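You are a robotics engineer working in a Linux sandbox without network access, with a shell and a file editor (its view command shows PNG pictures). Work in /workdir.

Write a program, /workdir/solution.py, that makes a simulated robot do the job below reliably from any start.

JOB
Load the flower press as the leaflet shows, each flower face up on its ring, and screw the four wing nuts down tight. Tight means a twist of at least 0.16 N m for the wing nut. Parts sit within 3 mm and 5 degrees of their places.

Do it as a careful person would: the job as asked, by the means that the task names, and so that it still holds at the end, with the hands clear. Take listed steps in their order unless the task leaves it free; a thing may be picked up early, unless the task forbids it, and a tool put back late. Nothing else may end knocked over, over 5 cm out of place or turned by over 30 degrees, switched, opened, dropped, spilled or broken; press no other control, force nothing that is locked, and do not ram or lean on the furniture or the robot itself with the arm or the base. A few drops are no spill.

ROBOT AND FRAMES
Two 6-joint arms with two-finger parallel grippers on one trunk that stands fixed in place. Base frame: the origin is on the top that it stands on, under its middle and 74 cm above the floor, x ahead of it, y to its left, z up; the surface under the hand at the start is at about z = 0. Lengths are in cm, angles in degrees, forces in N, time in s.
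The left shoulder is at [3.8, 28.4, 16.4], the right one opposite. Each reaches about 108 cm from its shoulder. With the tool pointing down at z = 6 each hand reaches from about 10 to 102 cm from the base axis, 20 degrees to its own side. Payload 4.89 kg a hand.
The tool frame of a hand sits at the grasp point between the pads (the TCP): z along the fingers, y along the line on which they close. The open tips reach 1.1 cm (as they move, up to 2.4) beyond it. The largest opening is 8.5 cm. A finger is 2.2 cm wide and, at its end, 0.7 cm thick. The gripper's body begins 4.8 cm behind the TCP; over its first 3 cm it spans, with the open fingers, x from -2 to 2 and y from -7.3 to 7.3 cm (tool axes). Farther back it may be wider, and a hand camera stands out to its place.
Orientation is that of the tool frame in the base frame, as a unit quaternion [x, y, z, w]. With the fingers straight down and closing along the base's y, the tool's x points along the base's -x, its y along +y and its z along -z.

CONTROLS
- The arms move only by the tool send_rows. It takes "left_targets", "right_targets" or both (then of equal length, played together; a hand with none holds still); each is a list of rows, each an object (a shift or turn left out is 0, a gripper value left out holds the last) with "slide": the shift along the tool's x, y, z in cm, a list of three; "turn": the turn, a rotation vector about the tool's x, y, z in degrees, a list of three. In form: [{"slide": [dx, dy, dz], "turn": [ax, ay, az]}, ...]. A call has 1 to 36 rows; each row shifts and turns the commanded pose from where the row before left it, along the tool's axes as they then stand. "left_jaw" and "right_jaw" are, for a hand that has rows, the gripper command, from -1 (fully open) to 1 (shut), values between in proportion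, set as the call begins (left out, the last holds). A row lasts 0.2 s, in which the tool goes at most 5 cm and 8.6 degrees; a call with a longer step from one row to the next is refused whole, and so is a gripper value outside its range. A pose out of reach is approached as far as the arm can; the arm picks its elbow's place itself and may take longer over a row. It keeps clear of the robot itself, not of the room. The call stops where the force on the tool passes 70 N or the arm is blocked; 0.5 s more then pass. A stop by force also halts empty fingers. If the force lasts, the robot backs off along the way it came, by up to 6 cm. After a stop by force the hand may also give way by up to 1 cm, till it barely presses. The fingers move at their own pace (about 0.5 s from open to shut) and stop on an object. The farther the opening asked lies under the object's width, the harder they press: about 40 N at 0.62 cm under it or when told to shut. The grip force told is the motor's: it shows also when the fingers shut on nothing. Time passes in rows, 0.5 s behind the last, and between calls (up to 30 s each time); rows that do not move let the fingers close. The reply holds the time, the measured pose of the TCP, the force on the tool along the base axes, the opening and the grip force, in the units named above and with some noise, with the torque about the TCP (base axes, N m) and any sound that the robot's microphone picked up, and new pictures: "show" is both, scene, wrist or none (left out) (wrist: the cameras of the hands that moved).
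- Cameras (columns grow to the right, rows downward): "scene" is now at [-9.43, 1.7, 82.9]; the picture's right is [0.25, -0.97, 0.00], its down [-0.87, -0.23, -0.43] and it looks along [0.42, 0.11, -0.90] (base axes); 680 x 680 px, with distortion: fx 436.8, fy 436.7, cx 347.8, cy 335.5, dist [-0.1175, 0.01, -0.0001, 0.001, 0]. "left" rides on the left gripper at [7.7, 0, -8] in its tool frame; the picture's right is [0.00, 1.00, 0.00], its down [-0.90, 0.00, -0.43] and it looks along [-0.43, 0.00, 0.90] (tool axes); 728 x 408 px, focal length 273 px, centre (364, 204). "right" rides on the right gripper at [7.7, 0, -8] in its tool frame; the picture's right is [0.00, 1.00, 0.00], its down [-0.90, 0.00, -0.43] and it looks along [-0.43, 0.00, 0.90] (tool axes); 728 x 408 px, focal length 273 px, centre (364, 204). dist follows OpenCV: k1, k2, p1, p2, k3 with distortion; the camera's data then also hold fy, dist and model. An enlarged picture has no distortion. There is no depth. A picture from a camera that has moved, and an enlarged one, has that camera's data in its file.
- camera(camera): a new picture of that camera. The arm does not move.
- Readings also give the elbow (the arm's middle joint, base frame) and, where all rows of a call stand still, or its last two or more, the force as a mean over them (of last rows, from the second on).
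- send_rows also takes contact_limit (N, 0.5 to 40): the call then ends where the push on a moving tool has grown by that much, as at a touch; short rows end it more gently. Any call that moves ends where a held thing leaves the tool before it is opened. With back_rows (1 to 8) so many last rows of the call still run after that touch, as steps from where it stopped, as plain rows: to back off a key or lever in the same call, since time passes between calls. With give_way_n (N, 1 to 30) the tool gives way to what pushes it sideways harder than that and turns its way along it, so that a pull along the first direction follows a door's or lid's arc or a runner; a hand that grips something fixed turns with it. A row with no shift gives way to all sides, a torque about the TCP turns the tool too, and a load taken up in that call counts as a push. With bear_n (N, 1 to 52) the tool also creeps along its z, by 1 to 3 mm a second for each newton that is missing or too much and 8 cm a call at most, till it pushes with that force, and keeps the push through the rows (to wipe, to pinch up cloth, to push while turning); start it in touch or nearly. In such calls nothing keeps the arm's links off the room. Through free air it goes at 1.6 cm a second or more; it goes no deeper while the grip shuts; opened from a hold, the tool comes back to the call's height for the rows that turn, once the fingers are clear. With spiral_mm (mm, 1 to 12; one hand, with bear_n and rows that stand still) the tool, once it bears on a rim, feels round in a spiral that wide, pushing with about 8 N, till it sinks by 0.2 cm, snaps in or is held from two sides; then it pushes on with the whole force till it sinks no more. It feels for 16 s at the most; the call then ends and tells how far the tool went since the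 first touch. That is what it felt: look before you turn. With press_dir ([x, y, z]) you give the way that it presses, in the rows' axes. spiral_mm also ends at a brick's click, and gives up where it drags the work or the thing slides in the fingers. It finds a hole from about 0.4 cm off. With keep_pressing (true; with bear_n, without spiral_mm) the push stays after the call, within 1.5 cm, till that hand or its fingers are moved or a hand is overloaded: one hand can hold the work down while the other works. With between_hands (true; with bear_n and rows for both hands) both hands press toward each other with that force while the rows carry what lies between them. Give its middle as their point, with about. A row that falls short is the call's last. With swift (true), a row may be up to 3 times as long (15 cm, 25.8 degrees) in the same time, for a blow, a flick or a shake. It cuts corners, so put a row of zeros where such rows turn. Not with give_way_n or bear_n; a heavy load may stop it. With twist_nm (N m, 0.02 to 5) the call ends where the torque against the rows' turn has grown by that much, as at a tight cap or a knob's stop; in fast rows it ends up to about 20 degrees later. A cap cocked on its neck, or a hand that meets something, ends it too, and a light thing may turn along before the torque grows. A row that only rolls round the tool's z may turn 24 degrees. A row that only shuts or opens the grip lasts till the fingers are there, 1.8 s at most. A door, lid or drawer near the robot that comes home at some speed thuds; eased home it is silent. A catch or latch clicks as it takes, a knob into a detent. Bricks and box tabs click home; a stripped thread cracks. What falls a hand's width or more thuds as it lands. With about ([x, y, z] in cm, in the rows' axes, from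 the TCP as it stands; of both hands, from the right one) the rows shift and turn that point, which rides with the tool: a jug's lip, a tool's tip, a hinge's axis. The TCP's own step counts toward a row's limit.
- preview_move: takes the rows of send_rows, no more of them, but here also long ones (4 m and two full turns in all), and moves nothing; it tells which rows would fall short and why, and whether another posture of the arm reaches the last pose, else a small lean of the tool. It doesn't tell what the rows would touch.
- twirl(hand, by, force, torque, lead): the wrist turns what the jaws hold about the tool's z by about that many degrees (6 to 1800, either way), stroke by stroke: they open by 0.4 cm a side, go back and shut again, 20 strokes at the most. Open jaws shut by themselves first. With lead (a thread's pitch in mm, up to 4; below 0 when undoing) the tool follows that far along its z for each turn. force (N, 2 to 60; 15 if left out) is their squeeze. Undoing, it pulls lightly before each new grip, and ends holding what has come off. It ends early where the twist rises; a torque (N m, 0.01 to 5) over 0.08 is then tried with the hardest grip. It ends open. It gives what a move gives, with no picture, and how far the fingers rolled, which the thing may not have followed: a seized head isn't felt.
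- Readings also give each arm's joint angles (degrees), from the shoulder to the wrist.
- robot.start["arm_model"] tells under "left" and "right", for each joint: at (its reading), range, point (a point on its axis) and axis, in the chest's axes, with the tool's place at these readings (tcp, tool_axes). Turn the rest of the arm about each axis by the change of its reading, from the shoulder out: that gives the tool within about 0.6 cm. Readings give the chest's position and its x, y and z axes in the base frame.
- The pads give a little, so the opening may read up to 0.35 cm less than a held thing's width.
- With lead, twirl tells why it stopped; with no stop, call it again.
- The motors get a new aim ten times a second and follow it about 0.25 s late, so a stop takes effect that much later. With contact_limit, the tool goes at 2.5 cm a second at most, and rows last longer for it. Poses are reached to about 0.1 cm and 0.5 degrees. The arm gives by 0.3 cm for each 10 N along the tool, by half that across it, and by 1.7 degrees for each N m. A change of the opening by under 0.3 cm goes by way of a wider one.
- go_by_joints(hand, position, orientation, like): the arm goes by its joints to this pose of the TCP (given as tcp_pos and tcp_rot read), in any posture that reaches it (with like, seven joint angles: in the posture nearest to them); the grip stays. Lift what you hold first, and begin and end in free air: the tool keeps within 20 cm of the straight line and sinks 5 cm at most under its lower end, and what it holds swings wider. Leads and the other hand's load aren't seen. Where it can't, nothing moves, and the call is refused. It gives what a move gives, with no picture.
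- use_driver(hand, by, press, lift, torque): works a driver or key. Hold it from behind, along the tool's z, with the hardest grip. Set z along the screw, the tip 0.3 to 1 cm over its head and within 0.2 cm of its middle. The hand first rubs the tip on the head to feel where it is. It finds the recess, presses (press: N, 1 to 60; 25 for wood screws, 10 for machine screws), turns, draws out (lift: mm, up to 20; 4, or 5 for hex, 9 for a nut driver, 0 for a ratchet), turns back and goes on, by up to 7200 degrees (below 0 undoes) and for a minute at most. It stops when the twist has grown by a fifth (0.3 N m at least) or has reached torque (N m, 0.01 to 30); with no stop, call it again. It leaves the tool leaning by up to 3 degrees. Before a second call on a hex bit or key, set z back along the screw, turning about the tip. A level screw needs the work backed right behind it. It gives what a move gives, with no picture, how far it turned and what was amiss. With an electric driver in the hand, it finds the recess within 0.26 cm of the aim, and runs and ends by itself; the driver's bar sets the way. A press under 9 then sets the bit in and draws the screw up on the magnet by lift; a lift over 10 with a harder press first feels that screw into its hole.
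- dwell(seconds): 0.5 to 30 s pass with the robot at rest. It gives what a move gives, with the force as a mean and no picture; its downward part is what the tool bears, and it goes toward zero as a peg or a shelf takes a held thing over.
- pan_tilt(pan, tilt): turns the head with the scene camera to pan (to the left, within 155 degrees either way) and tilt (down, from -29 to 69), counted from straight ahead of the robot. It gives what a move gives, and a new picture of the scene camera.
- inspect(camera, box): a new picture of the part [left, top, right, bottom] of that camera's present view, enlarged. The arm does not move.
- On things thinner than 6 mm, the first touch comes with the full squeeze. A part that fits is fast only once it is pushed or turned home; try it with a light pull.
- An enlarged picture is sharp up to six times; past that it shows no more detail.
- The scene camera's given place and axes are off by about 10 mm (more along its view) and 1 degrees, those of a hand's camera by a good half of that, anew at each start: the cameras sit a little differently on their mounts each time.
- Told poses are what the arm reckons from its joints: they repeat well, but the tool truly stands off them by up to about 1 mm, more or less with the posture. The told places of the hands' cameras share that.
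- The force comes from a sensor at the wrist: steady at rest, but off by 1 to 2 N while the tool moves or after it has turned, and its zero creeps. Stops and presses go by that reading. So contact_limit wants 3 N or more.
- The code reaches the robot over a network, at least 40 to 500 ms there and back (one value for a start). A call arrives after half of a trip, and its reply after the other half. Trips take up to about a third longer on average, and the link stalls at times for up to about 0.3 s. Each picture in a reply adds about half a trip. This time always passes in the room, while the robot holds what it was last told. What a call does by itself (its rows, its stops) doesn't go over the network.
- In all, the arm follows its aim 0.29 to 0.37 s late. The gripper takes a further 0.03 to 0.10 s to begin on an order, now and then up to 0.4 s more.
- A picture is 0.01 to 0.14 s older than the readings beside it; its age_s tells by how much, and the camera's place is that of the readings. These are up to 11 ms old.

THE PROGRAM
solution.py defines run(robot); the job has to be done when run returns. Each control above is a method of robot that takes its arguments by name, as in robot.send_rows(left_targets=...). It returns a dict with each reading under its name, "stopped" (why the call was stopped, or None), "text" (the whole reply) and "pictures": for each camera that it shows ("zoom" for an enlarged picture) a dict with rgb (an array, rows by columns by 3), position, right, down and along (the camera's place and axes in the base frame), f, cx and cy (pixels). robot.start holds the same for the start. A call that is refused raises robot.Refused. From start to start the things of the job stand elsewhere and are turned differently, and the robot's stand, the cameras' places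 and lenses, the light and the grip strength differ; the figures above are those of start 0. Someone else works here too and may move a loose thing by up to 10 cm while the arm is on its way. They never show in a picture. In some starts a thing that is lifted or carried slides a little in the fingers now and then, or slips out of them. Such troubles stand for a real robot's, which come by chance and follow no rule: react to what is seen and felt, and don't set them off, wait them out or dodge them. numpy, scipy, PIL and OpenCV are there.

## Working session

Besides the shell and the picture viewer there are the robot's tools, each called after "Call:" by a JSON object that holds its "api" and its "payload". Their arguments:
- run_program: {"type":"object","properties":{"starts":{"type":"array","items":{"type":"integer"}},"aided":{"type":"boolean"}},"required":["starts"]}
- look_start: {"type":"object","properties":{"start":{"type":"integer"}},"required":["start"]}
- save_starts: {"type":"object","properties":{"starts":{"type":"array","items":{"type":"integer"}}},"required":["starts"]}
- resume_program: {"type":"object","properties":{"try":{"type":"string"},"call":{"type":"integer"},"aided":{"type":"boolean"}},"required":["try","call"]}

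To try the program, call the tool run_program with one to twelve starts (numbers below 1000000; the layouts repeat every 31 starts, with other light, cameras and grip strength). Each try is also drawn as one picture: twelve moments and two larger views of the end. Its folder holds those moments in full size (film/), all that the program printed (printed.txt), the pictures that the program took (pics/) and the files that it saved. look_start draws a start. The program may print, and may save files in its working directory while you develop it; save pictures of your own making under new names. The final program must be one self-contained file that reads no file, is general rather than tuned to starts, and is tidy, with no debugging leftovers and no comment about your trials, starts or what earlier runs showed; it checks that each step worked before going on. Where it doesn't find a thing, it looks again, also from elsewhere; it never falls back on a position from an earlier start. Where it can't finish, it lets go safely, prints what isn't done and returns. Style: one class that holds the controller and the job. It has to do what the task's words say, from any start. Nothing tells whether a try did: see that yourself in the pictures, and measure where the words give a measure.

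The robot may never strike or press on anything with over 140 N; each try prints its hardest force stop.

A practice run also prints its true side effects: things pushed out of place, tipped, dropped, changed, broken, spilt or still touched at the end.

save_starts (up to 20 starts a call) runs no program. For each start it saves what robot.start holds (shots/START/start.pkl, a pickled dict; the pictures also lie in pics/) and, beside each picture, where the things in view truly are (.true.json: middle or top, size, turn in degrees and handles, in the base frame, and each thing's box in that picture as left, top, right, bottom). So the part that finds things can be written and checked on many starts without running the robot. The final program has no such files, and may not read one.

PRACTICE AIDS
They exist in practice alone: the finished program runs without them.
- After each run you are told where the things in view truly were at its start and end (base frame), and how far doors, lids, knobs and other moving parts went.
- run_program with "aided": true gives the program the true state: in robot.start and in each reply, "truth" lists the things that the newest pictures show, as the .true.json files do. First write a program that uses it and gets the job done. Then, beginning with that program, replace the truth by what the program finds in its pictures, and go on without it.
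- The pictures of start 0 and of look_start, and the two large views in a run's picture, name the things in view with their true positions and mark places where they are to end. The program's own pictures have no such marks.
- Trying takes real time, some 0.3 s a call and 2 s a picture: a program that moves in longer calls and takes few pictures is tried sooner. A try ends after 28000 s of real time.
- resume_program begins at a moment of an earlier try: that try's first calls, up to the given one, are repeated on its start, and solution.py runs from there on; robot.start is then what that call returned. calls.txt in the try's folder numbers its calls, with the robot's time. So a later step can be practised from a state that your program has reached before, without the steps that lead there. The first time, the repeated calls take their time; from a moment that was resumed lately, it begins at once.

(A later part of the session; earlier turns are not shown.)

Call:
{"api": "run_program", "payload": {"starts": [26,27,28,29,30,49,50,51,52,53,54]}}

```text
start 26: the program ran to its end; ended at 1580 s after 1354 calls; force stops 0; side effects: none; picture: runs/072_start26/film.png
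truly, at the start (base frame, cm): blotter pad middle [18.3, 10.9, 2.9], turned -96.0 degrees; blotter pad middle [25.3, 31.2, 2.9], turned -63.0 degrees; blotter pad middle [47.8, 18.6, 2.9], turned -76.0 degrees; daisy head middle [46.6, 3.2, 2.3], turned -90.0 degrees; daisy head middle [46.7, -4.0, 2.3], turned -90.0 degrees; daisy head middle [46.7, -11.2, 2.3], turned -90.0 degrees; daisy head middle [46.8, -18.4, 2.3], turned -90.0 degrees; gerbera head middle [46.8, -26.4, 2.3], turned -90.0 degrees; press top board middle [31.5, -24.5, 4.6], turned -89.0 degrees; washer middle [21.2, -39.4, 1.9], turned -84.0 degrees; washer middle [26.2, -38.9, 1.9], turned -84.0 degrees; washer middle [31.1, -38.4, 1.9], turned -84.0 degrees; washer middle [36.1, -37.9, 1.9], turned -84.0 degrees; wing nut middle [44.8, -37.0, 1.0], turned -70.0 degrees; wing nut middle [44.0, -46.5, 1.0], turned -70.0 degrees; wing nut middle [13.4, -29.4, 1.0], turned -4.0 degrees
truly, at the end (base frame, cm): blotter pad middle [30.5, -7.0, 2.1], turned -90.0 degrees; blotter pad middle [30.5, -7.0, 4.5], turned -90.0 degrees; blotter pad middle [30.5, -6.9, 3.3], turned -90.0 degrees; daisy head middle [33.6, -9.8, 2.7], turned -13.0 degrees; daisy head middle [27.6, -10.0, 2.7], turned -103.0 degrees; press top board middle [30.5, -7.1, 7.0], turned -90.0 degrees; washer middle [24.3, -0.8, 6.2], turned -156.0 degrees; washer middle [36.7, -13.2, 6.2], turned -150.0 degrees; washer middle [24.3, -13.2, 6.2], turned -23.0 degrees; washer middle [36.7, -0.8, 6.2], turned -37.0 degrees; wing nut middle [24.3, -13.2, 7.3], turned -121.0 degrees; wing nut middle [36.7, -0.8, 7.3], turned 60.0 degrees; wing nut middle [24.3, -0.8, 7.3], turned 73.0 degrees; wing nut middle [36.7, -13.2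, 7.3], turned 65.0 degrees; parts board middle [28.9, -41.5, 0.9], turned -84.0 degrees; rest block middle [25.3, 31.2, 1.3], turned -63.0 degrees
The press is loaded and its four wing nuts are tight.

start 27: the program ran to its end; ended at 561 s after 409 calls; force stops 0; side effects: none; picture: runs/072_start27/film.png
truly, at the start (base frame, cm): blotter pad middle [13.3, 21.7, 2.9], turned -99.0 degrees; blotter pad middle [21.8, 44.0, 2.9], turned -91.0 degrees; blotter pad middle [50.9, 31.6, 2.9], turned -99.0 degrees; daisy head middle [39.8, 9.4, 2.3], turned -91.0 degrees; daisy head middle [39.7, 2.2, 2.3], turned -91.0 degrees; daisy head middle [39.7, -5.0, 2.3], turned -91.0 degrees; daisy head middle [39.6, -12.2, 2.3], turned -91.0 degrees; gerbera head middle [39.5, -20.2, 2.3], turned -91.0 degrees; press top board middle [24.7, -9.6, 4.6], turned -105.0 degrees; washer middle [9.3, -25.0, 1.9], turned -98.0 degrees; washer middle [14.3, -25.7, 1.9], turned -98.0 degrees; washer middle [19.2, -26.4, 1.9], turned -98.0 degrees; washer middle [24.2, -27.1, 1.9], turned -98.0 degrees; wing nut middle [35.2, -26.9, 1.0], turned 172.0 degrees; wing nut middle [23.4, -42.3, 1.0], turned -148.0 degrees; wing nut middle [36.2, -40.1, 1.0], turned -130.0 degrees
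truly, at the end (base frame, cm): blotter pad middle [25.4, 8.0, 2.2], turned -90.0 degrees; blotter pad middle [24.3, 44.0, 2.6], turned -118.0 degrees; blotter pad middle [25.4, 8.0, 3.3], turned 90.0 degrees; gerbera head middle [25.5, 8.1, 3.9], turned -31.0 degrees; press top board middle [24.7, -9.6, 4.6], turned -105.0 degrees; washer middle [9.3, -25.0, 1.9], turned -98.0 degrees; washer middle [14.3, -25.7, 1.9], turned -98.0 degrees; washer middle [19.2, -26.4, 1.9], turned -98.0 degrees; washer middle [24.2, -27.1, 1.9], turned -98.0 degrees; wing nut middle [35.2, -26.9, 1.0], turned 172.0 degrees; wing nut middle [23.4, -42.3, 1.0], turned -148.0 degrees; wing nut middle [36.2, -40.1, 1.0], turned -130.0 degrees; wing nut middle [6.3, -16.4, 1.0], turned 132.0 degrees; rest block middle [24.6, 39.2, 1.3], turned -100.0 degrees; clay plant pot middle [58.0, 60.0, 7.0], turned -90.0 degrees; rest block middle [50.9, 31.6, 1.3], turned -99.0 degrees
Trying again: the pad did not come along
Stopped: no loose pad is to be seen. Not done: the third pad, the top board, the washers, putting on the wing nuts, tightening wing nut 1, tightening wing nut 2, tightening wing nut 3, tightening wing nut 4.

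start 28: the program ran to its end; ended at 1532 s after 1272 calls; force stops 0; side effects: none; picture: runs/072_start28/film.png
truly, at the start (base frame, cm): blotter pad middle [18.8, 7.3, 2.9], turned -88.0 degrees; blotter pad middle [23.6, 27.7, 2.9], turned -77.0 degrees; blotter pad middle [47.1, 22.8, 2.9], turned -109.0 degrees; daisy head middle [44.5, 8.7, 2.3], turned -93.0 degrees; daisy head middle [44.2, 1.6, 2.3], turned -93.0 degrees; daisy head middle [43.8, -5.6, 2.3], turned -93.0 degrees; daisy head middle [43.5, -12.8, 2.3], turned -93.0 degrees; gerbera head middle [43.1, -20.8, 2.3], turned -93.0 degrees; press top board middle [29.9, -28.6, 4.6], turned -87.0 degrees; washer middle [20.4, -41.2, 1.9], turned -91.0 degrees; washer middle [25.4, -41.3, 1.9], turned -91.0 degrees; washer middle [30.4, -41.3, 1.9], turned -91.0 degrees; washer middle [35.4, -41.4, 1.9], turned -91.0 degrees; wing nut middle [11.2, -23.9, 1.0], turned 58.0 degrees; wing nut middle [56.8, -53.6, 1.0], turned -23.0 degrees; wing nut middle [47.4, -33.7, 1.0], turned 39.0 degrees
truly, at the end (base frame, cm): blotter pad middle [30.5, -6.7, 2.1], turned 0.0 degrees; blotter pad middle [30.3, -7.0, 3.3], turned 0.0 degrees; press top board middle [30.5, -7.0, 7.0], turned -90.0 degrees; washer middle [24.3, -0.7, 6.2], turned -156.0 degrees; washer middle [36.7, -13.2, 6.2], turned -149.0 degrees; washer middle [24.3, -13.2, 6.2], turned 20.0 degrees; washer middle [36.7, -0.8, 6.2], turned -36.0 degrees; wing nut middle [24.3, -0.8, 7.3], turned -64.0 degrees; wing nut middle [24.3, -13.2, 7.3], turned 63.0 degrees; wing nut middle [36.7, -0.8, 7.3], turned 60.0 degrees; wing nut middle [36.7, -13.2, 7.3], turned 51.0 degrees; parts board middle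 [27.8, -44.1, 0.9], turned -91.0 degrees; clay plant pot middle [63.0, 45.0, 7.0], turned -90.0 degrees; rest block middle [29.9, -28.6, 1.3], turned -87.0 degrees; rest block middle [23.6, 27.7, 1.3], turned -77.0 degrees
Trying again: a nut is not where it was
The press is loaded and its four wing nuts are tight.

start 29: the program ran to its end; ended at 964 s after 804 calls; force stops 0; side effects: none; picture: runs/072_start29/film.png
truly, at the start (base frame, cm): blotter pad middle [20.4, 19.3, 2.9], turned -121.0 degrees; blotter pad middle [24.1, 42.2, 2.9], turned -90.0 degrees; blotter pad middle [49.7, 31.0, 2.9], turned -68.0 degrees; daisy head middle [47.2, 13.6, 2.3], turned -95.0 degrees; daisy head middle [46.6, 6.4, 2.3], turned -95.0 degrees; daisy head middle [46.0, -0.7, 2.3], turned -95.0 degrees; daisy head middle [45.4, -7.9, 2.3], turned -95.0 degrees; gerbera head middle [44.7, -15.9, 2.3], turned -95.0 degrees; press top board middle [29.7, -18.1, 4.6], turned -107.0 degrees; washer middle [22.1, -32.2, 1.9], turned -90.0 degrees; washer middle [27.1, -32.2, 1.9], turned -90.0 degrees; washer middle [32.1, -32.1, 1.9], turned -90.0 degrees; wing nut middle [22.0, -48.4, 1.0], turned -17.0 degrees; wing nut middle [6.9, -19.8, 1.0], turned -26.0 degrees; wing nut middle [45.1, -29.9, 1.0], turned 169.0 degrees; wing nut middle [43.7, -38.4, 1.0], turned -173.0 degrees
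truly, at the end (base frame, cm): blotter pad middle [30.4, 3.0, 3.3], turned -90.0 degrees; blotter pad middle [30.5, 3.0, 2.1], turned -90.0 degrees; press top board middle [30.5, 3.0, 7.0], turned -90.0 degrees; washer middle [24.3, 9.2, 6.2], turned -150.0 degrees; washer middle [36.8, -3.2, 6.2], turned -145.0 degrees; washer middle [24.3, -3.2, 6.2], turned -152.0 degrees; washer middle [36.6, 9.2, 6.2], turned -25.0 degrees; wing nut middle [23.3, -51.5, 0.7], turned -23.0 degrees; wing nut middle [36.7, -3.2, 8.1], turned -57.0 degrees; wing nut middle [36.7, 9.2, 8.1], turned 134.0 degrees; wing nut middle [24.3, -3.2, 8.1], turned -119.0 degrees; rest block middle [24.1, 42.2, 1.3], turned -90.0 degrees; parts board middle [24.6, -35.0, 0.9], turned -90.0 degrees; rest block middle [49.7, 31.0, 1.3], turned -68.0 degrees; clay plant pot middle [63.0, 55.0, 7.0], turned -90.0 degrees
Trying again: the nut did not come along
Trying again: a nut moved while it was measured
Trying again: a nut moved while it was measured
Trying again: a nut moved while it was measured
Trying again: no nut lies where it can be gripped upright
Stopped: a nut moved while it was measured. Not done: putting on the wing nuts, tightening wing nut 1, tightening wing nut 2, tightening wing nut 3, tightening wing nut 4.

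start 30: the program ran to its end; ended at 1505 s after 1252 calls; force stops 0; side effects: none; picture: runs/072_start30/film.png
truly, at the start (base frame, cm): blotter pad middle [16.2, 21.8, 2.9], turned -115.0 degrees; blotter pad middle [24.5, 44.0, 2.9], turned -103.0 degrees; blotter pad middle [47.5, 39.9, 2.9], turned -120.0 degrees; daisy head middle [43.8, 15.1, 2.3], turned -97.0 degrees; daisy head middle [42.8, 8.0, 2.3], turned -97.0 degrees; daisy head middle [41.9, 0.8, 2.3], turned -97.0 degrees; daisy head middle [41.0, -6.3, 2.3], turned -97.0 degrees; gerbera head middle [40.0, -14.3, 2.3], turned -97.0 degrees; press top board middle [21.0, -3.5, 4.6], turned -103.0 degrees; washer middle [25.0, -22.2, 1.9], turned -90.0 degrees; washer middle [30.0, -22.2, 1.9], turned -90.0 degrees; washer middle [35.0, -22.2, 1.9], turned -90.0 degrees; washer middle [40.0, -22.2, 1.9], turned -90.0 degrees; wing nut middle [35.5, -34.4, 1.0], turned 22.0 degrees; wing nut middle [49.5, -29.2, 1.0], turned -118.0 degrees; wing nut middle [14.5, -23.7, 1.0], turned 132.0 degrees
truly, at the end (base frame, cm): blotter pad middle [30.8, 13.0, 4.5], turned 90.0 degrees; blotter pad middle [30.5, 13.1, 2.1], turned -90.0 degrees; blotter pad middle [30.4, 13.0, 3.3], turned 0.0 degrees; daisy head middle [33.5, 16.1, 2.7], turned -22.0 degrees; press top board middle [30.5, 13.1, 7.0], turned -90.0 degrees; washer middle [24.4, 19.2, 6.2], turned -17.0 degrees; washer middle [36.7, 6.8, 6.2], turned -32.0 degrees; washer middle [36.7, 19.3, 6.2], turned -26.0 degrees; washer middle [24.3, 6.8, 6.2], turned -20.0 degrees; wing nut middle [36.7, 19.2, 7.3], turned 64.0 degrees; wing nut middle [24.3, 6.8, 7.3], turned -102.0 degrees; wing nut middle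 [36.7, 6.8, 7.3], turned 140.0 degrees; wing nut middle [24.3, 19.2, 7.3], turned -96.0 degrees; rest block middle [47.5, 39.9, 1.3], turned -120.0 degrees; parts board middle [32.5, -25.0, 0.9], turned -90.0 degrees
Trying again: the washer did not come along
The press is loaded and its four wing nuts are tight.

start 49: the program ran to its end; ended at 1950 s after 1583 calls; force stops 0; side effects: none; picture: runs/072_start49/film.png
truly, at the start (base frame, cm): blotter pad middle [23.2, 28.0, 2.9], turned -67.0 degrees; blotter pad middle [23.8, 56.0, 2.9], turned -79.0 degrees; blotter pad middle [43.7, 42.0, 2.9], turned -92.0 degrees; daisy head middle [42.8, 19.3, 2.3], turned -94.0 degrees; daisy head middle [42.3, 12.1, 2.3], turned -94.0 degrees; daisy head middle [41.9, 4.9, 2.3], turned -94.0 degrees; daisy head middle [41.4, -2.3, 2.3], turned -94.0 degrees; gerbera head middle [40.9, -10.3, 2.3], turned -94.0 degrees; press top board middle [20.5, -1.0, 4.6], turned -71.0 degrees; washer middle [23.9, -20.1, 1.9], turned -94.0 degrees; washer middle [28.9, -20.4, 1.9], turned -94.0 degrees; washer middle [33.9, -20.8, 1.9], turned -94.0 degrees; washer middle [38.9, -21.1, 1.9], turned -94.0 degrees; wing nut middle [47.1, -26.9, 1.0], turned -123.0 degrees; wing nut middle [45.1, -21.5, 1.0], turned 23.0 degrees; wing nut middle [12.5, -16.6, 1.0], turned 126.0 degrees
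truly, at the end (base frame, cm): blotter pad middle [30.6, 13.0, 4.5], turned -90.0 degrees; blotter pad middle [30.5, 13.0, 3.3], turned -90.0 degrees; blotter pad middle [30.5, 13.1, 2.1], turned -90.0 degrees; daisy head middle [33.3, 15.9, 2.7], turned -18.0 degrees; press top board middle [30.5, 12.9, 7.0], turned 0.0 degrees; washer middle [24.3, 19.3, 6.2], turned -18.0 degrees; washer middle [36.7, 6.8, 6.2], turned -33.0 degrees; washer middle [24.3, 6.8, 6.2], turned -21.0 degrees; washer middle [36.7, 19.2, 6.2], turned -27.0 degrees; wing nut middle [36.7, 19.2, 7.3], turned -106.0 degrees; wing nut middle [24.3, 6.8, 7.3], turned 80.0 degrees; wing nut middle [24.3, 19.2, 7.3], turned 82.0 degrees; wing nut middle [36.7, 6.8, 7.3], turned -114.0 degrees; rest block middle [43.7, 42.0, 1.3], turned -92.0 degrees; rest block middle [23.8, 56.0, 1.3], turned -79.0 degrees; rest block middle [23.2, 28.0, 1.3], turned -67.0 degrees
The press is loaded and its four wing nuts are tight.

start 50: the program ran to its end; ended at 1857 s after 1634 calls; force stops 0; side effects: none; picture: runs/072_start50/film.png
truly, at the start (base frame, cm): blotter pad middle [21.4, 29.0, 2.9], turned -90.0 degrees; blotter pad middle [48.8, 39.3, 2.9], turned -93.0 degrees; daisy head middle [44.4, 27.2, 2.3], turned -91.0 degrees; daisy head middle [44.3, 20.0, 2.3], turned -91.0 degrees; daisy head middle [44.2, 12.8, 2.3], turned -91.0 degrees; daisy head middle [44.1, 5.6, 2.3], turned -91.0 degrees; gerbera head middle [44.1, -2.4, 2.3], turned -91.0 degrees; press top board middle [30.4, -6.1, 4.6], turned -80.0 degrees; washer middle [25.8, -22.0, 1.9], turned -86.0 degrees; washer middle [30.8, -21.7, 1.9], turned -86.0 degrees; washer middle [35.8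, -21.3, 1.9], turned -86.0 degrees; washer middle [40.8, -20.9, 1.9], turned -86.0 degrees; wing nut middle [17.5, -14.3, 1.0], turned 4.0 degrees; wing nut middle [12.4, -26.2, 1.0], turned 71.0 degrees; wing nut middle [44.1, -31.2, 0.7], turned -170.0 degrees; leaflet middle [61.4, 2.7, 13.3], turned -89.0 degrees
truly, at the end (base frame, cm): blotter pad middle [30.6, 13.0, 2.1], turned -90.0 degrees; blotter pad middle [30.5, 13.0, 3.3], turned -90.0 degrees; blotter pad middle [30.5, 13.0, 4.5], turned 0.0 degrees; daisy head middle [27.6, 15.9, 2.7], turned -14.0 degrees; daisy head middle [33.5, 10.0, 2.7], turned -14.0 degrees; daisy head middle [33.4, 15.8, 2.7], turned -105.0 degrees; press top board middle [30.5, 13.0, 7.0], turned -90.0 degrees; washer middle [36.7, 6.9, 6.2], turned -32.0 degrees; washer middle [36.6, 19.2, 6.2], turned -26.0 degrees; washer middle [24.3, 19.1, 6.2], turned 40.0 degrees; wing nut middle [36.7, 19.2, 7.3], turned 72.0 degrees; wing nut middle [36.7, 6.8, 7.3], turned 65.0 degrees; wing nut middle [24.3, 19.2, 7.3], turned -97.0 degrees; wing nut middle [24.3, 6.8, 7.3], turned -106.0 degrees; rest block middle [36.1, 56.3, 1.3], turned -90.0 degrees; rest block middle [48.8, 39.3, 1.3], turned -93.0 degrees
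Trying again: the washer did not come along
The press is loaded and its four wing nuts are tight.

start 51: the program ran to its end; ended at 1964 s after 1376 calls; force stops 0; side effects: none; picture: runs/072_start51/film.png
truly, at the start (base frame, cm): blotter pad middle [14.9, 23.0, 2.9], turned -125.0 degrees; blotter pad middle [24.2, 51.7, 2.9], turned -98.0 degrees; blotter pad middle [44.6, 41.6, 2.9], turned -112.0 degrees; daisy head middle [47.0, 20.9, 2.3], turned -97.0 degrees; daisy head middle [46.1, 13.8, 2.3], turned -97.0 degrees; daisy head middle [45.2, 6.6, 2.3], turned -97.0 degrees; daisy head middle [44.3, -0.5, 2.3], turned -97.0 degrees; gerbera head middle [43.4, -8.5, 2.3], turned -97.0 degrees; press top board middle [28.7, -7.3, 4.6], turned -79.0 degrees; washer middle [22.4, -24.7, 1.9], turned -85.0 degrees; washer middle [27.4, -24.3, 1.9], turned -85.0 degrees; washer middle [32.4, -23.8, 1.9], turned -85.0 degrees; washer middle [37.3, -23.3, 1.9], turned -85.0 degrees; wing nut middle [12.7, -1.6, 1.0], turned -148.0 degrees; wing nut middle [42.7, -14.9, 1.0], turned 174.0 degrees; wing nut middle [45.7, -23.0, 1.0], turned 40.0 degrees
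truly, at the end (base frame, cm): blotter pad middle [30.5, 13.0, 4.5], turned 0.0 degrees; blotter pad middle [30.5, 13.0, 2.1], turned -90.0 degrees; blotter pad middle [30.4, 13.0, 3.3], turned 0.0 degrees; daisy head middle [33.3, 10.0, 2.7], turned -112.0 degrees; daisy head middle [33.4, 15.9, 2.7], turned -22.0 degrees; press top board middle [30.5, 13.0, 7.0], turned -90.0 degrees; washer middle [24.3, 19.3, 6.2], turned -17.0 degrees; washer middle [36.7, 6.8, 6.2], turned -140.0 degrees; washer middle [36.7, 19.2, 6.2], turned -27.0 degrees; wing nut middle [36.7, 6.8, 7.3], turned -130.0 degrees; wing nut middle [24.3, 19.2, 7.3], turned -97.0 degrees; wing nut middle [24.3, 6.8, 7.3], turned 70.0 degrees; wing nut middle [36.7, 19.2, 7.3], turned 74.0 degrees; rest block middle [44.6, 41.6, 1.3], turned -112.0 degrees; parts board middle [30.1, -26.8, 0.9], turned -85.0 degrees
Trying again: a nut is not where it was
Trying again: the nut did not come along
The press is loaded and its four wing nuts are tight.

start 52: the program ran to its end; ended at 2494 s after 1747 calls; force stops 0; side effects: none; picture: runs/072_start52/film.png
truly, at the start (base frame, cm): blotter pad middle [25.5, 31.3, 2.9], turned -75.0 degrees; blotter pad middle [33.5, 55.0, 2.9], turned -94.0 degrees; blotter pad middle [53.3, 38.2, 2.9], turned -80.0 degrees; daisy head middle [44.3, 20.3, 2.3], turned -93.0 degrees; daisy head middle [44.0, 13.1, 2.3], turned -93.0 degrees; daisy head middle [43.7, 5.9, 2.3], turned -93.0 degrees; daisy head middle [43.3, -1.2, 2.3], turned -93.0 degrees; gerbera head middle [43.0, -9.2, 2.3], turned -93.0 degrees; press top board middle [28.8, -4.7, 4.6], turned -98.0 degrees; washer middle [18.7, -20.3, 1.9], turned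 -89.0 degrees; washer middle [23.7, -20.2, 1.9], turned -89.0 degrees; washer middle [28.7, -20.0, 1.9], turned -89.0 degrees; washer middle [33.7, -19.9, 1.9], turned -89.0 degrees; wing nut middle [7.7, -3.8, 1.0], turned -2.0 degrees; wing nut middle [55.2, -30.5, 1.0], turned -55.0 degrees; wing nut middle [25.1, -29.0, 1.4], turned 90.0 degrees
truly, at the end (base frame, cm): blotter pad middle [30.5, 13.0, 2.1], turned -90.0 degrees; blotter pad middle [30.5, 13.0, 3.3], turned -90.0 degrees; blotter pad middle [30.5, 13.1, 4.5], turned 90.0 degrees; press top board middle [30.5, 13.1, 7.0], turned -90.0 degrees; washer middle [24.3, 19.3, 6.2], turned -17.0 degrees; washer middle [36.6, 6.8, 6.2], turned -36.0 degrees; washer middle [24.3, 6.9, 6.2], turned -20.0 degrees; washer middle [36.7, 19.3, 6.2], turned -27.0 degrees; wing nut middle [24.3, 19.2, 7.3], turned 83.0 degrees; wing nut middle [36.7, 19.2, 7.3], turned -167.0 degrees; wing nut middle [36.7, 6.8, 7.3], turned 66.0 degrees; wing nut middle [24.3, 6.8, 7.3], turned 126.0 degrees; rest block middle [33.5, 55.0, 1.3], turned -94.0 degrees; rest block middle [25.5, 31.3, 1.3], turned -75.0 degrees; rest block middle [53.3, 38.2, 1.3], turned -80.0 degrees
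Trying again: a nut is out of reach
Trying again: the way to a nut is blocked
The press is loaded and its four wing nuts are tight.

start 53: the program ran to its end; ended at 110 s after 88 calls; force stops 0; side effects: none; picture: runs/072_start53/film.png
truly, at the start (base frame, cm): blotter pad middle [23.1, 29.0, 2.9], turned -102.0 degrees; blotter pad middle [24.5, 53.4, 2.9], turned -89.0 degrees; blotter pad middle [53.5, 38.9, 2.9], turned -73.0 degrees; daisy head middle [48.0, 17.0, 2.3], turned -102.0 degrees; daisy head middle [46.5, 9.9, 2.3], turned -102.0 degrees; daisy head middle [45.1, 2.9, 2.3], turned -102.0 degrees; daisy head middle [43.6, -4.2, 2.3], turned -102.0 degrees; gerbera head middle [42.0, -12.0, 2.3], turned -102.0 degrees; press top board middle [21.9, -4.0, 4.6], turned -124.0 degrees; washer middle [25.0, -22.2, 1.9], turned -90.0 degrees; washer middle [30.0, -22.2, 1.9], turned -90.0 degrees; washer middle [35.0, -22.2, 1.9], turned -90.0 degrees; washer middle [40.0, -22.2, 1.9], turned -90.0 degrees; wing nut middle [30.7, -29.8, 1.8], turned -156.0 degrees; wing nut middle [46.7, -24.9, 1.0], turned 157.0 degrees; wing nut middle [16.5, -30.8, 1.0], turned 123.0 degrees
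truly, at the end (base frame, cm): blotter pad middle [23.1, 29.0, 2.9], turned -102.0 degrees; blotter pad middle [24.5, 53.4, 2.9], turned -89.0 degrees; blotter pad middle [53.5, 38.9, 2.9], turned -73.0 degrees; daisy head middle [48.0, 17.0, 2.3], turned -102.0 degrees; daisy head middle [46.5, 9.9, 2.3], turned -102.0 degrees; daisy head middle [45.1, 2.9, 2.3], turned -102.0 degrees; daisy head middle [43.6, -4.2, 2.3], turned -102.0 degrees; gerbera head middle [42.0, -12.0, 2.3], turned -102.0 degrees; press top board middle [21.9, -4.0, 4.6], turned -124.0 degrees; washer middle [25.0, -22.2, 1.9], turned -90.0 degrees; washer middle [30.0, -22.2, 1.9], turned -90.0 degrees; washer middle [35.0, -22.2, 1.9], turned -90.0 degrees; washer middle [40.0, -22.2, 1.9], turned -90.0 degrees; wing nut middle [30.7, -29.8, 1.8], turned -156.0 degrees; wing nut middle [46.7, -24.9, 1.0], turned 157.0 degrees; wing nut middle [29.2, -38.6, 1.0], turned 55.0 degrees
Trying again: the press is nowhere to be seen
Trying again: the press is nowhere to be seen
Trying again: the press is nowhere to be seen
Trying again: the press is nowhere to be seen
Trying again: the press is nowhere to be seen
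Stopped: the press is nowhere to be seen. Not done: finding the press and its parts, making room in the press, the first pad, the daisies, the second pad, the gerbera, the third pad, the top board, the washers, putting on the wing nuts, tightening wing nut 1, tightening wing nut 2, tightening wing nut 3, tightening wing nut 4.

start 54: the program ran to its end; ended at 1809 s after 1538 calls; force stops 0; side effects: none; picture: runs/072_start54/film.png
truly, at the start (base frame, cm): blotter pad middle [23.9, 32.1, 2.9], turned -95.0 degrees; blotter pad middle [26.8, 55.4, 2.9], turned -83.0 degrees; blotter pad middle [47.5, 37.2, 2.9], turned -81.0 degrees; daisy head middle [39.3, 24.4, 2.3], turned -87.0 degrees; daisy head middle [39.6, 17.2, 2.3], turned -87.0 degrees; daisy head middle [40.0, 10.0, 2.3], turned -87.0 degrees; daisy head middle [40.4, 2.8, 2.3], turned -87.0 degrees; gerbera head middle [40.8, -5.2, 2.3], turned -87.0 degrees; press top board middle [19.2, -3.7, 4.6], turned -92.0 degrees; washer middle [20.0, -22.2, 1.9], turned -90.0 degrees; washer middle [25.0, -22.2, 1.9], turned -90.0 degrees; washer middle [30.0, -22.2, 1.9], turned -90.0 degrees; washer middle [35.0, -22.2, 1.9], turned -90.0 degrees; wing nut middle [40.5, -19.4, 1.0], turned -49.0 degrees; wing nut middle [32.8, -4.9, 1.0], turned 126.0 degrees; wing nut middle [8.5, -19.4, 1.0], turned 163.0 degrees
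truly, at the end (base frame, cm): blotter pad middle [25.4, 13.0, 3.3], turned -90.0 degrees; blotter pad middle [25.4, 13.0, 2.1], turned 180.0 degrees; blotter pad middle [25.6, 12.9, 4.5], turned 180.0 degrees; daisy head middle [28.3, 10.1, 2.7], turned -101.0 degrees; daisy head middle [28.3, 15.9, 2.7], turned 168.0 degrees; press top board middle [25.4, 13.0, 7.0], turned -90.0 degrees; washer middle [19.3, 19.1, 6.2], turned -149.0 degrees; washer middle [31.7, 6.9, 6.2], turned -27.0 degrees; washer middle [31.6, 19.2, 6.2], turned -22.0 degrees; wing nut middle [19.3, 6.8, 7.3], turned -60.0 degrees; wing nut middle [31.7, 19.2, 7.3], turned 149.0 degrees; wing nut middle [31.7, 6.8, 7.3], turned 134.0 degrees; wing nut middle [19.3, 19.2, 7.3], turned -99.0 degrees; rest block middle [26.8, 55.4, 1.3], turned -83.0 degrees; rest block middle [47.5, 37.2, 1.3], turned -81.0 degrees; rest block middle [23.9, 32.1, 1.3], turned -95.0 degrees
The press is loaded and its four wing nuts are tight.
```

```bash
cd /workdir; f(){ grep -vE "preview|brass|sight|stroke|held at" runs/072_start$1/log.txt | cut -c1-200; }; echo == 27; f 27 | awk '/checkpoint s6/{f=1} f' | head -14; echo == 29; f 29 | awk '/checkpoint s9/{f=1} f' | grep -A40 -B4 "did not come" | head -50; echo == 53; f 53 | head -8; for n in 26 28 29 30 49 50 51 52 54; do echo -n "$n "; f $n | grep -E "laid pad|rings" | sed 's/.*laid pad/P/; s/.*rings [0-9.]* \(\[[^]]*\]\).*/R\1/' | tr -s ' ' | awk '{printf "%s%s %s %s | ", $1,$2,$3,$4}' | cut -c1-330; echo; done
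```

```text
== 27
[417s #326] checkpoint s6
[554s #404] Traceback (most recent call last):
  File "solution.py", line 1939, in work
    steps[0][1]()
    ~~~~~~~~~~~^^
  File "solution.py", line 1902, in attempt
    return step(*arguments)
  File "solution.py", line 1296, in lay_pad
    plan = self.plan_pad(self.stock("pad"))
                         ~~~~~~~~~~^^^^^^^
  File "solution.py", line 1129, in stock
    raise LookupError(f"no loose {kind} is to be seen")
LookupError: no loose pad is to be seen

== 29
[720s #618] threaded nut 0.636
[729s #627] pick nut right [ 22.6  -48.33   1.  ] nut 328.201 -35 1.5 0
[736s #633] locate nut [ 21.94 -48.43   0.95] miss 0.026
[747s #639] gripped right [22.78, -48.39, 2.76] F [0.3, 0.0, -0.5] T [0.01, 0.07, -0.03] w 1.48 22.4 
[749s #640] SETBACK the nut did not come along
[760s #652] pick nut right [ 23.53 -50.78   1.  ] nut 342.35 -20 1.5 0
[768s #658] nut outline [ 23.39 -51.29   0.86] -23.655 [-0.32  0.95  0.04] 0.115
[768s #658] SETBACK a nut moved while it was measured
[780s #670] pick nut right [ 23.06 -51.17   1.  ] nut 358.806 -20 1.5 0
[788s #676] nut outline [ 23.28 -51.34   0.47] 157.541 [ 0.11 -0.79  0.6 ] 0.111
[788s #676] SETBACK a nut moved while it was measured
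[800s #688] pick nut right [ 23.06 -51.08   1.  ] nut 317.929 -20 1.5 0
[808s #694] nut outline [ 23.38 -51.41   0.93] -23.32 [0.04 0.98 0.22] 0.103
[808s #694] SETBACK a nut moved while it was measured
[820s #706] pick nut right [ 23.05 -51.17   1.  ] nut 335.063 -35 1.5 0
[828s #712] nut outline [ 23.22 -51.33   0.47] -21.956 [-0.04  0.91 -0.42] 0.097
[832s #715] pick nut left [ 23.22 -51.33   0.47] wings 68.044 -50 1.5 0
[843s #722] nut outline [ 23.22 -51.2    1.05] 168.403 [-0.16 -0.41  0.9 ] 0.072
[854s #726] pick nut right [ 23.22 -51.2    1.05] wings 258.403 -50 1.403 0
[859s #732] nut outline [ 23.34 -51.34   0.52] -21.431 [-0.1   0.95 -0.29] 0.067
[864s #735] pick nut left [ 23.34 -51.34   0.52] wings 68.569 -50 1.5 0
[875s #742] nut outline [ 23.57 -50.76   1.44] -10.364 [-0.02  0.65 -0.76] 0.094
[886s #746] pick nut right [ 23.57 -50.76   1.44] wings 259.636 -50 1.5 0
[892s #752] nut outline [ 23.33 -51.46   0.78] -21.774 [-0.05  0.95 -0.3 ] 0.069
[896s #755] pick nut left [ 23.33 -51.46   0.78] wings 68.226 -50 1.5 0
[907s #762] nut outline [ 23.51 -50.47   2.  ] -19.63 [ 0.09 -0.2   0.98] 0.093
[907s #762] locate nut [ 23.55 -50.54   1.17] miss 0.04
[907s #762] SETBACK no nut lies where it can be gripped upright
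[928s #776] pick nut right [ 23.55 -50.54   1.17] nut 359.008 -35 1.5 0
[933s #782] nut outline [ 23.3  -51.3    0.41] -22.952 [-0.04  0.99 -0.12] 0.084
[937s #785] pick nut left [ 23.3  -51.3    0.41] wings 67.048 -50 1.5 0
[948s #792] nut outline [ 23.28 -51.19   1.05] 155.098 [ 0.02 -0.51  0.86] 0.085
[948s #793] pick nut left [ 23.28 -51.19   1.05] wings 425.098 -50 1.5 0
[952s #799] nut outline [ 23.44 -50.98   0.7 ] 154.698 [0.17 0.27 0.95] 0.104
[952s #799] Traceback (most recent call last):
  File "solution.py", line 1939, in work
    steps[0][1]()
    ~~~~~~~~~~~^^
  File "solution.py", line 1918, in fill
    self.require(any(self.attempt(put_next) for _ in range(4 + TRIES)), "the parts do not stay in their places")
                 ~~~^^^^^^^^^^^^^^^^^^^^^^^^^^^^^^^^^^^^^^^^^^^^^^^^^^
  File "solution.py", line 1918, in <genexpr>
    self.require(any(self.attempt(put_next) for _ in range(4 + TRIES)), "the parts do not stay in their places")
                     ~~~~~~~~~~~~^^^^^^^^^^
  File "solution.py", line 1908, in attempt
== 53
[18s #13] SETBACK the press is nowhere to be seen
[35s #27] SETBACK the press is nowhere to be seen
[52s #41] SETBACK the press is nowhere to be seen
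[69s #55] SETBACK the press is nowhere to be seen
[86s #69] SETBACK the press is nowhere to be seen
[104s #83] Traceback (most recent call last):
  File "solution.py", line 1939, in work
    steps[0][1]()
26 P[ 0.11 -0.01 | R[0.030.01 0. 0. | R[-0.-0.01 0. 0. | R[0.020. 0. 0. | R[-0.01-0.02 0. 0. | R[-0.010.01 0. 0. | P[ 0.09 0.04 | R[-0.010.07 0. 0. | R[0.020.09 0. 0. | P[ 0.1 -0.02 | 

28 P[ 0.17 0.24 | R[0.01 0.24 0. | R[0.02 0.27 0. | R[0.01 0.26 0. | R[0. 0.25 0. | R[0. 0.26 0. | P[-0.06 -0. -0.29 | R[-0.14-0.02 0. 0. | R[-0.16-0.01 0. 0. | P[ 0.28 -0.06 | 

29 P[ 0.18 -0.02 | R[-0.02-0.02 0. 0. | R[0.03 -0.06 0. | R[0. -0.05 0. | R[0.01 -0.06 0. | R[0. -0.03 0. | P[ 0.12 0.03 | R[-0.080. 0. 0. | R[-0.060.02 0. 0. | P[ 0.19 0.2 | 

30 P[ 0.13 0.07 | R[-0.020.05 0. 0. | R[0.01 0.05 0. | R[-0.020.08 0. 0. | R[0.0.05 0. 0. | R[-0.010.04 0. 0. | P[ 0.07 0.02 | R[-0.040.01 0. 0. | R[-0.040.03 0. 0. | P[ 0.42 0.02 | 

49 P[ 0.04 0.07 | R[-0.030.08 0. 0. | R[-0.010.05 0. 0. | R[-0.030.05 0. 0. | R[-0.030.06 0. 0. | R[-0.020.07 0. 0. | P[ 0.08 0.02 | R[-0.07-0.02 0. 0. | R[-0.05-0.03 0. 0. | P[ 0.21 0.06 | 

50 P[ 0.07 -0.02 | R[0.05 -0.01 0. | R[0.050.01 0. 0. | R[0.06 -0.01 0. | R[0.06 -0.01 0. | R[0.05 -0.03 0. | P[ 0.06 -0.03 | R[-0.04-0.05 0. 0. | R[-0.01-0.05 0. 0. | P[ 0.08 0.02 | 

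51 P[-0.03 -0.02 -0. | R[-0.03-0.04 0. 0. | R[-0.05-0.05 0. 0. | R[-0.06-0.01 0. 0. | R[-0.04-0.05 0. 0. | R[-0.04-0.04 0. 0. | P[ 0. 0.03 | R[-0.060. 0. 0. | R[-0.080.01 0. 0. | P[ 0.09 0.09 | 

52 P[ 0.07 -0.01 | R[0.05 -0.01 0. | R[0.05 0.01 0. | R[0.03 -0.02 0. | R[0.04 -0.01 0. | R[0.04 -0.02 0. | P[ 0.04 -0.03 | R[-0.01-0.02 0. 0. | R[-0.02-0.04 0. 0. | P[ 0.05 0.01 | 

54 P[-0.09 -0.05 0.03 | R[-0.070. 0. 0. | R[-0.080.01 0. 0. | R[-0.080. 0. 0. | R[-0.12-0.03 0. 0. | R[-0.09-0.01 0. 0. | P[-0.12 -0.04 0.03 | R[-0.12-0.03 0. 0. | R[-0.12-0.02 0. 0. | P[ 0.06 -0.09 | 
```

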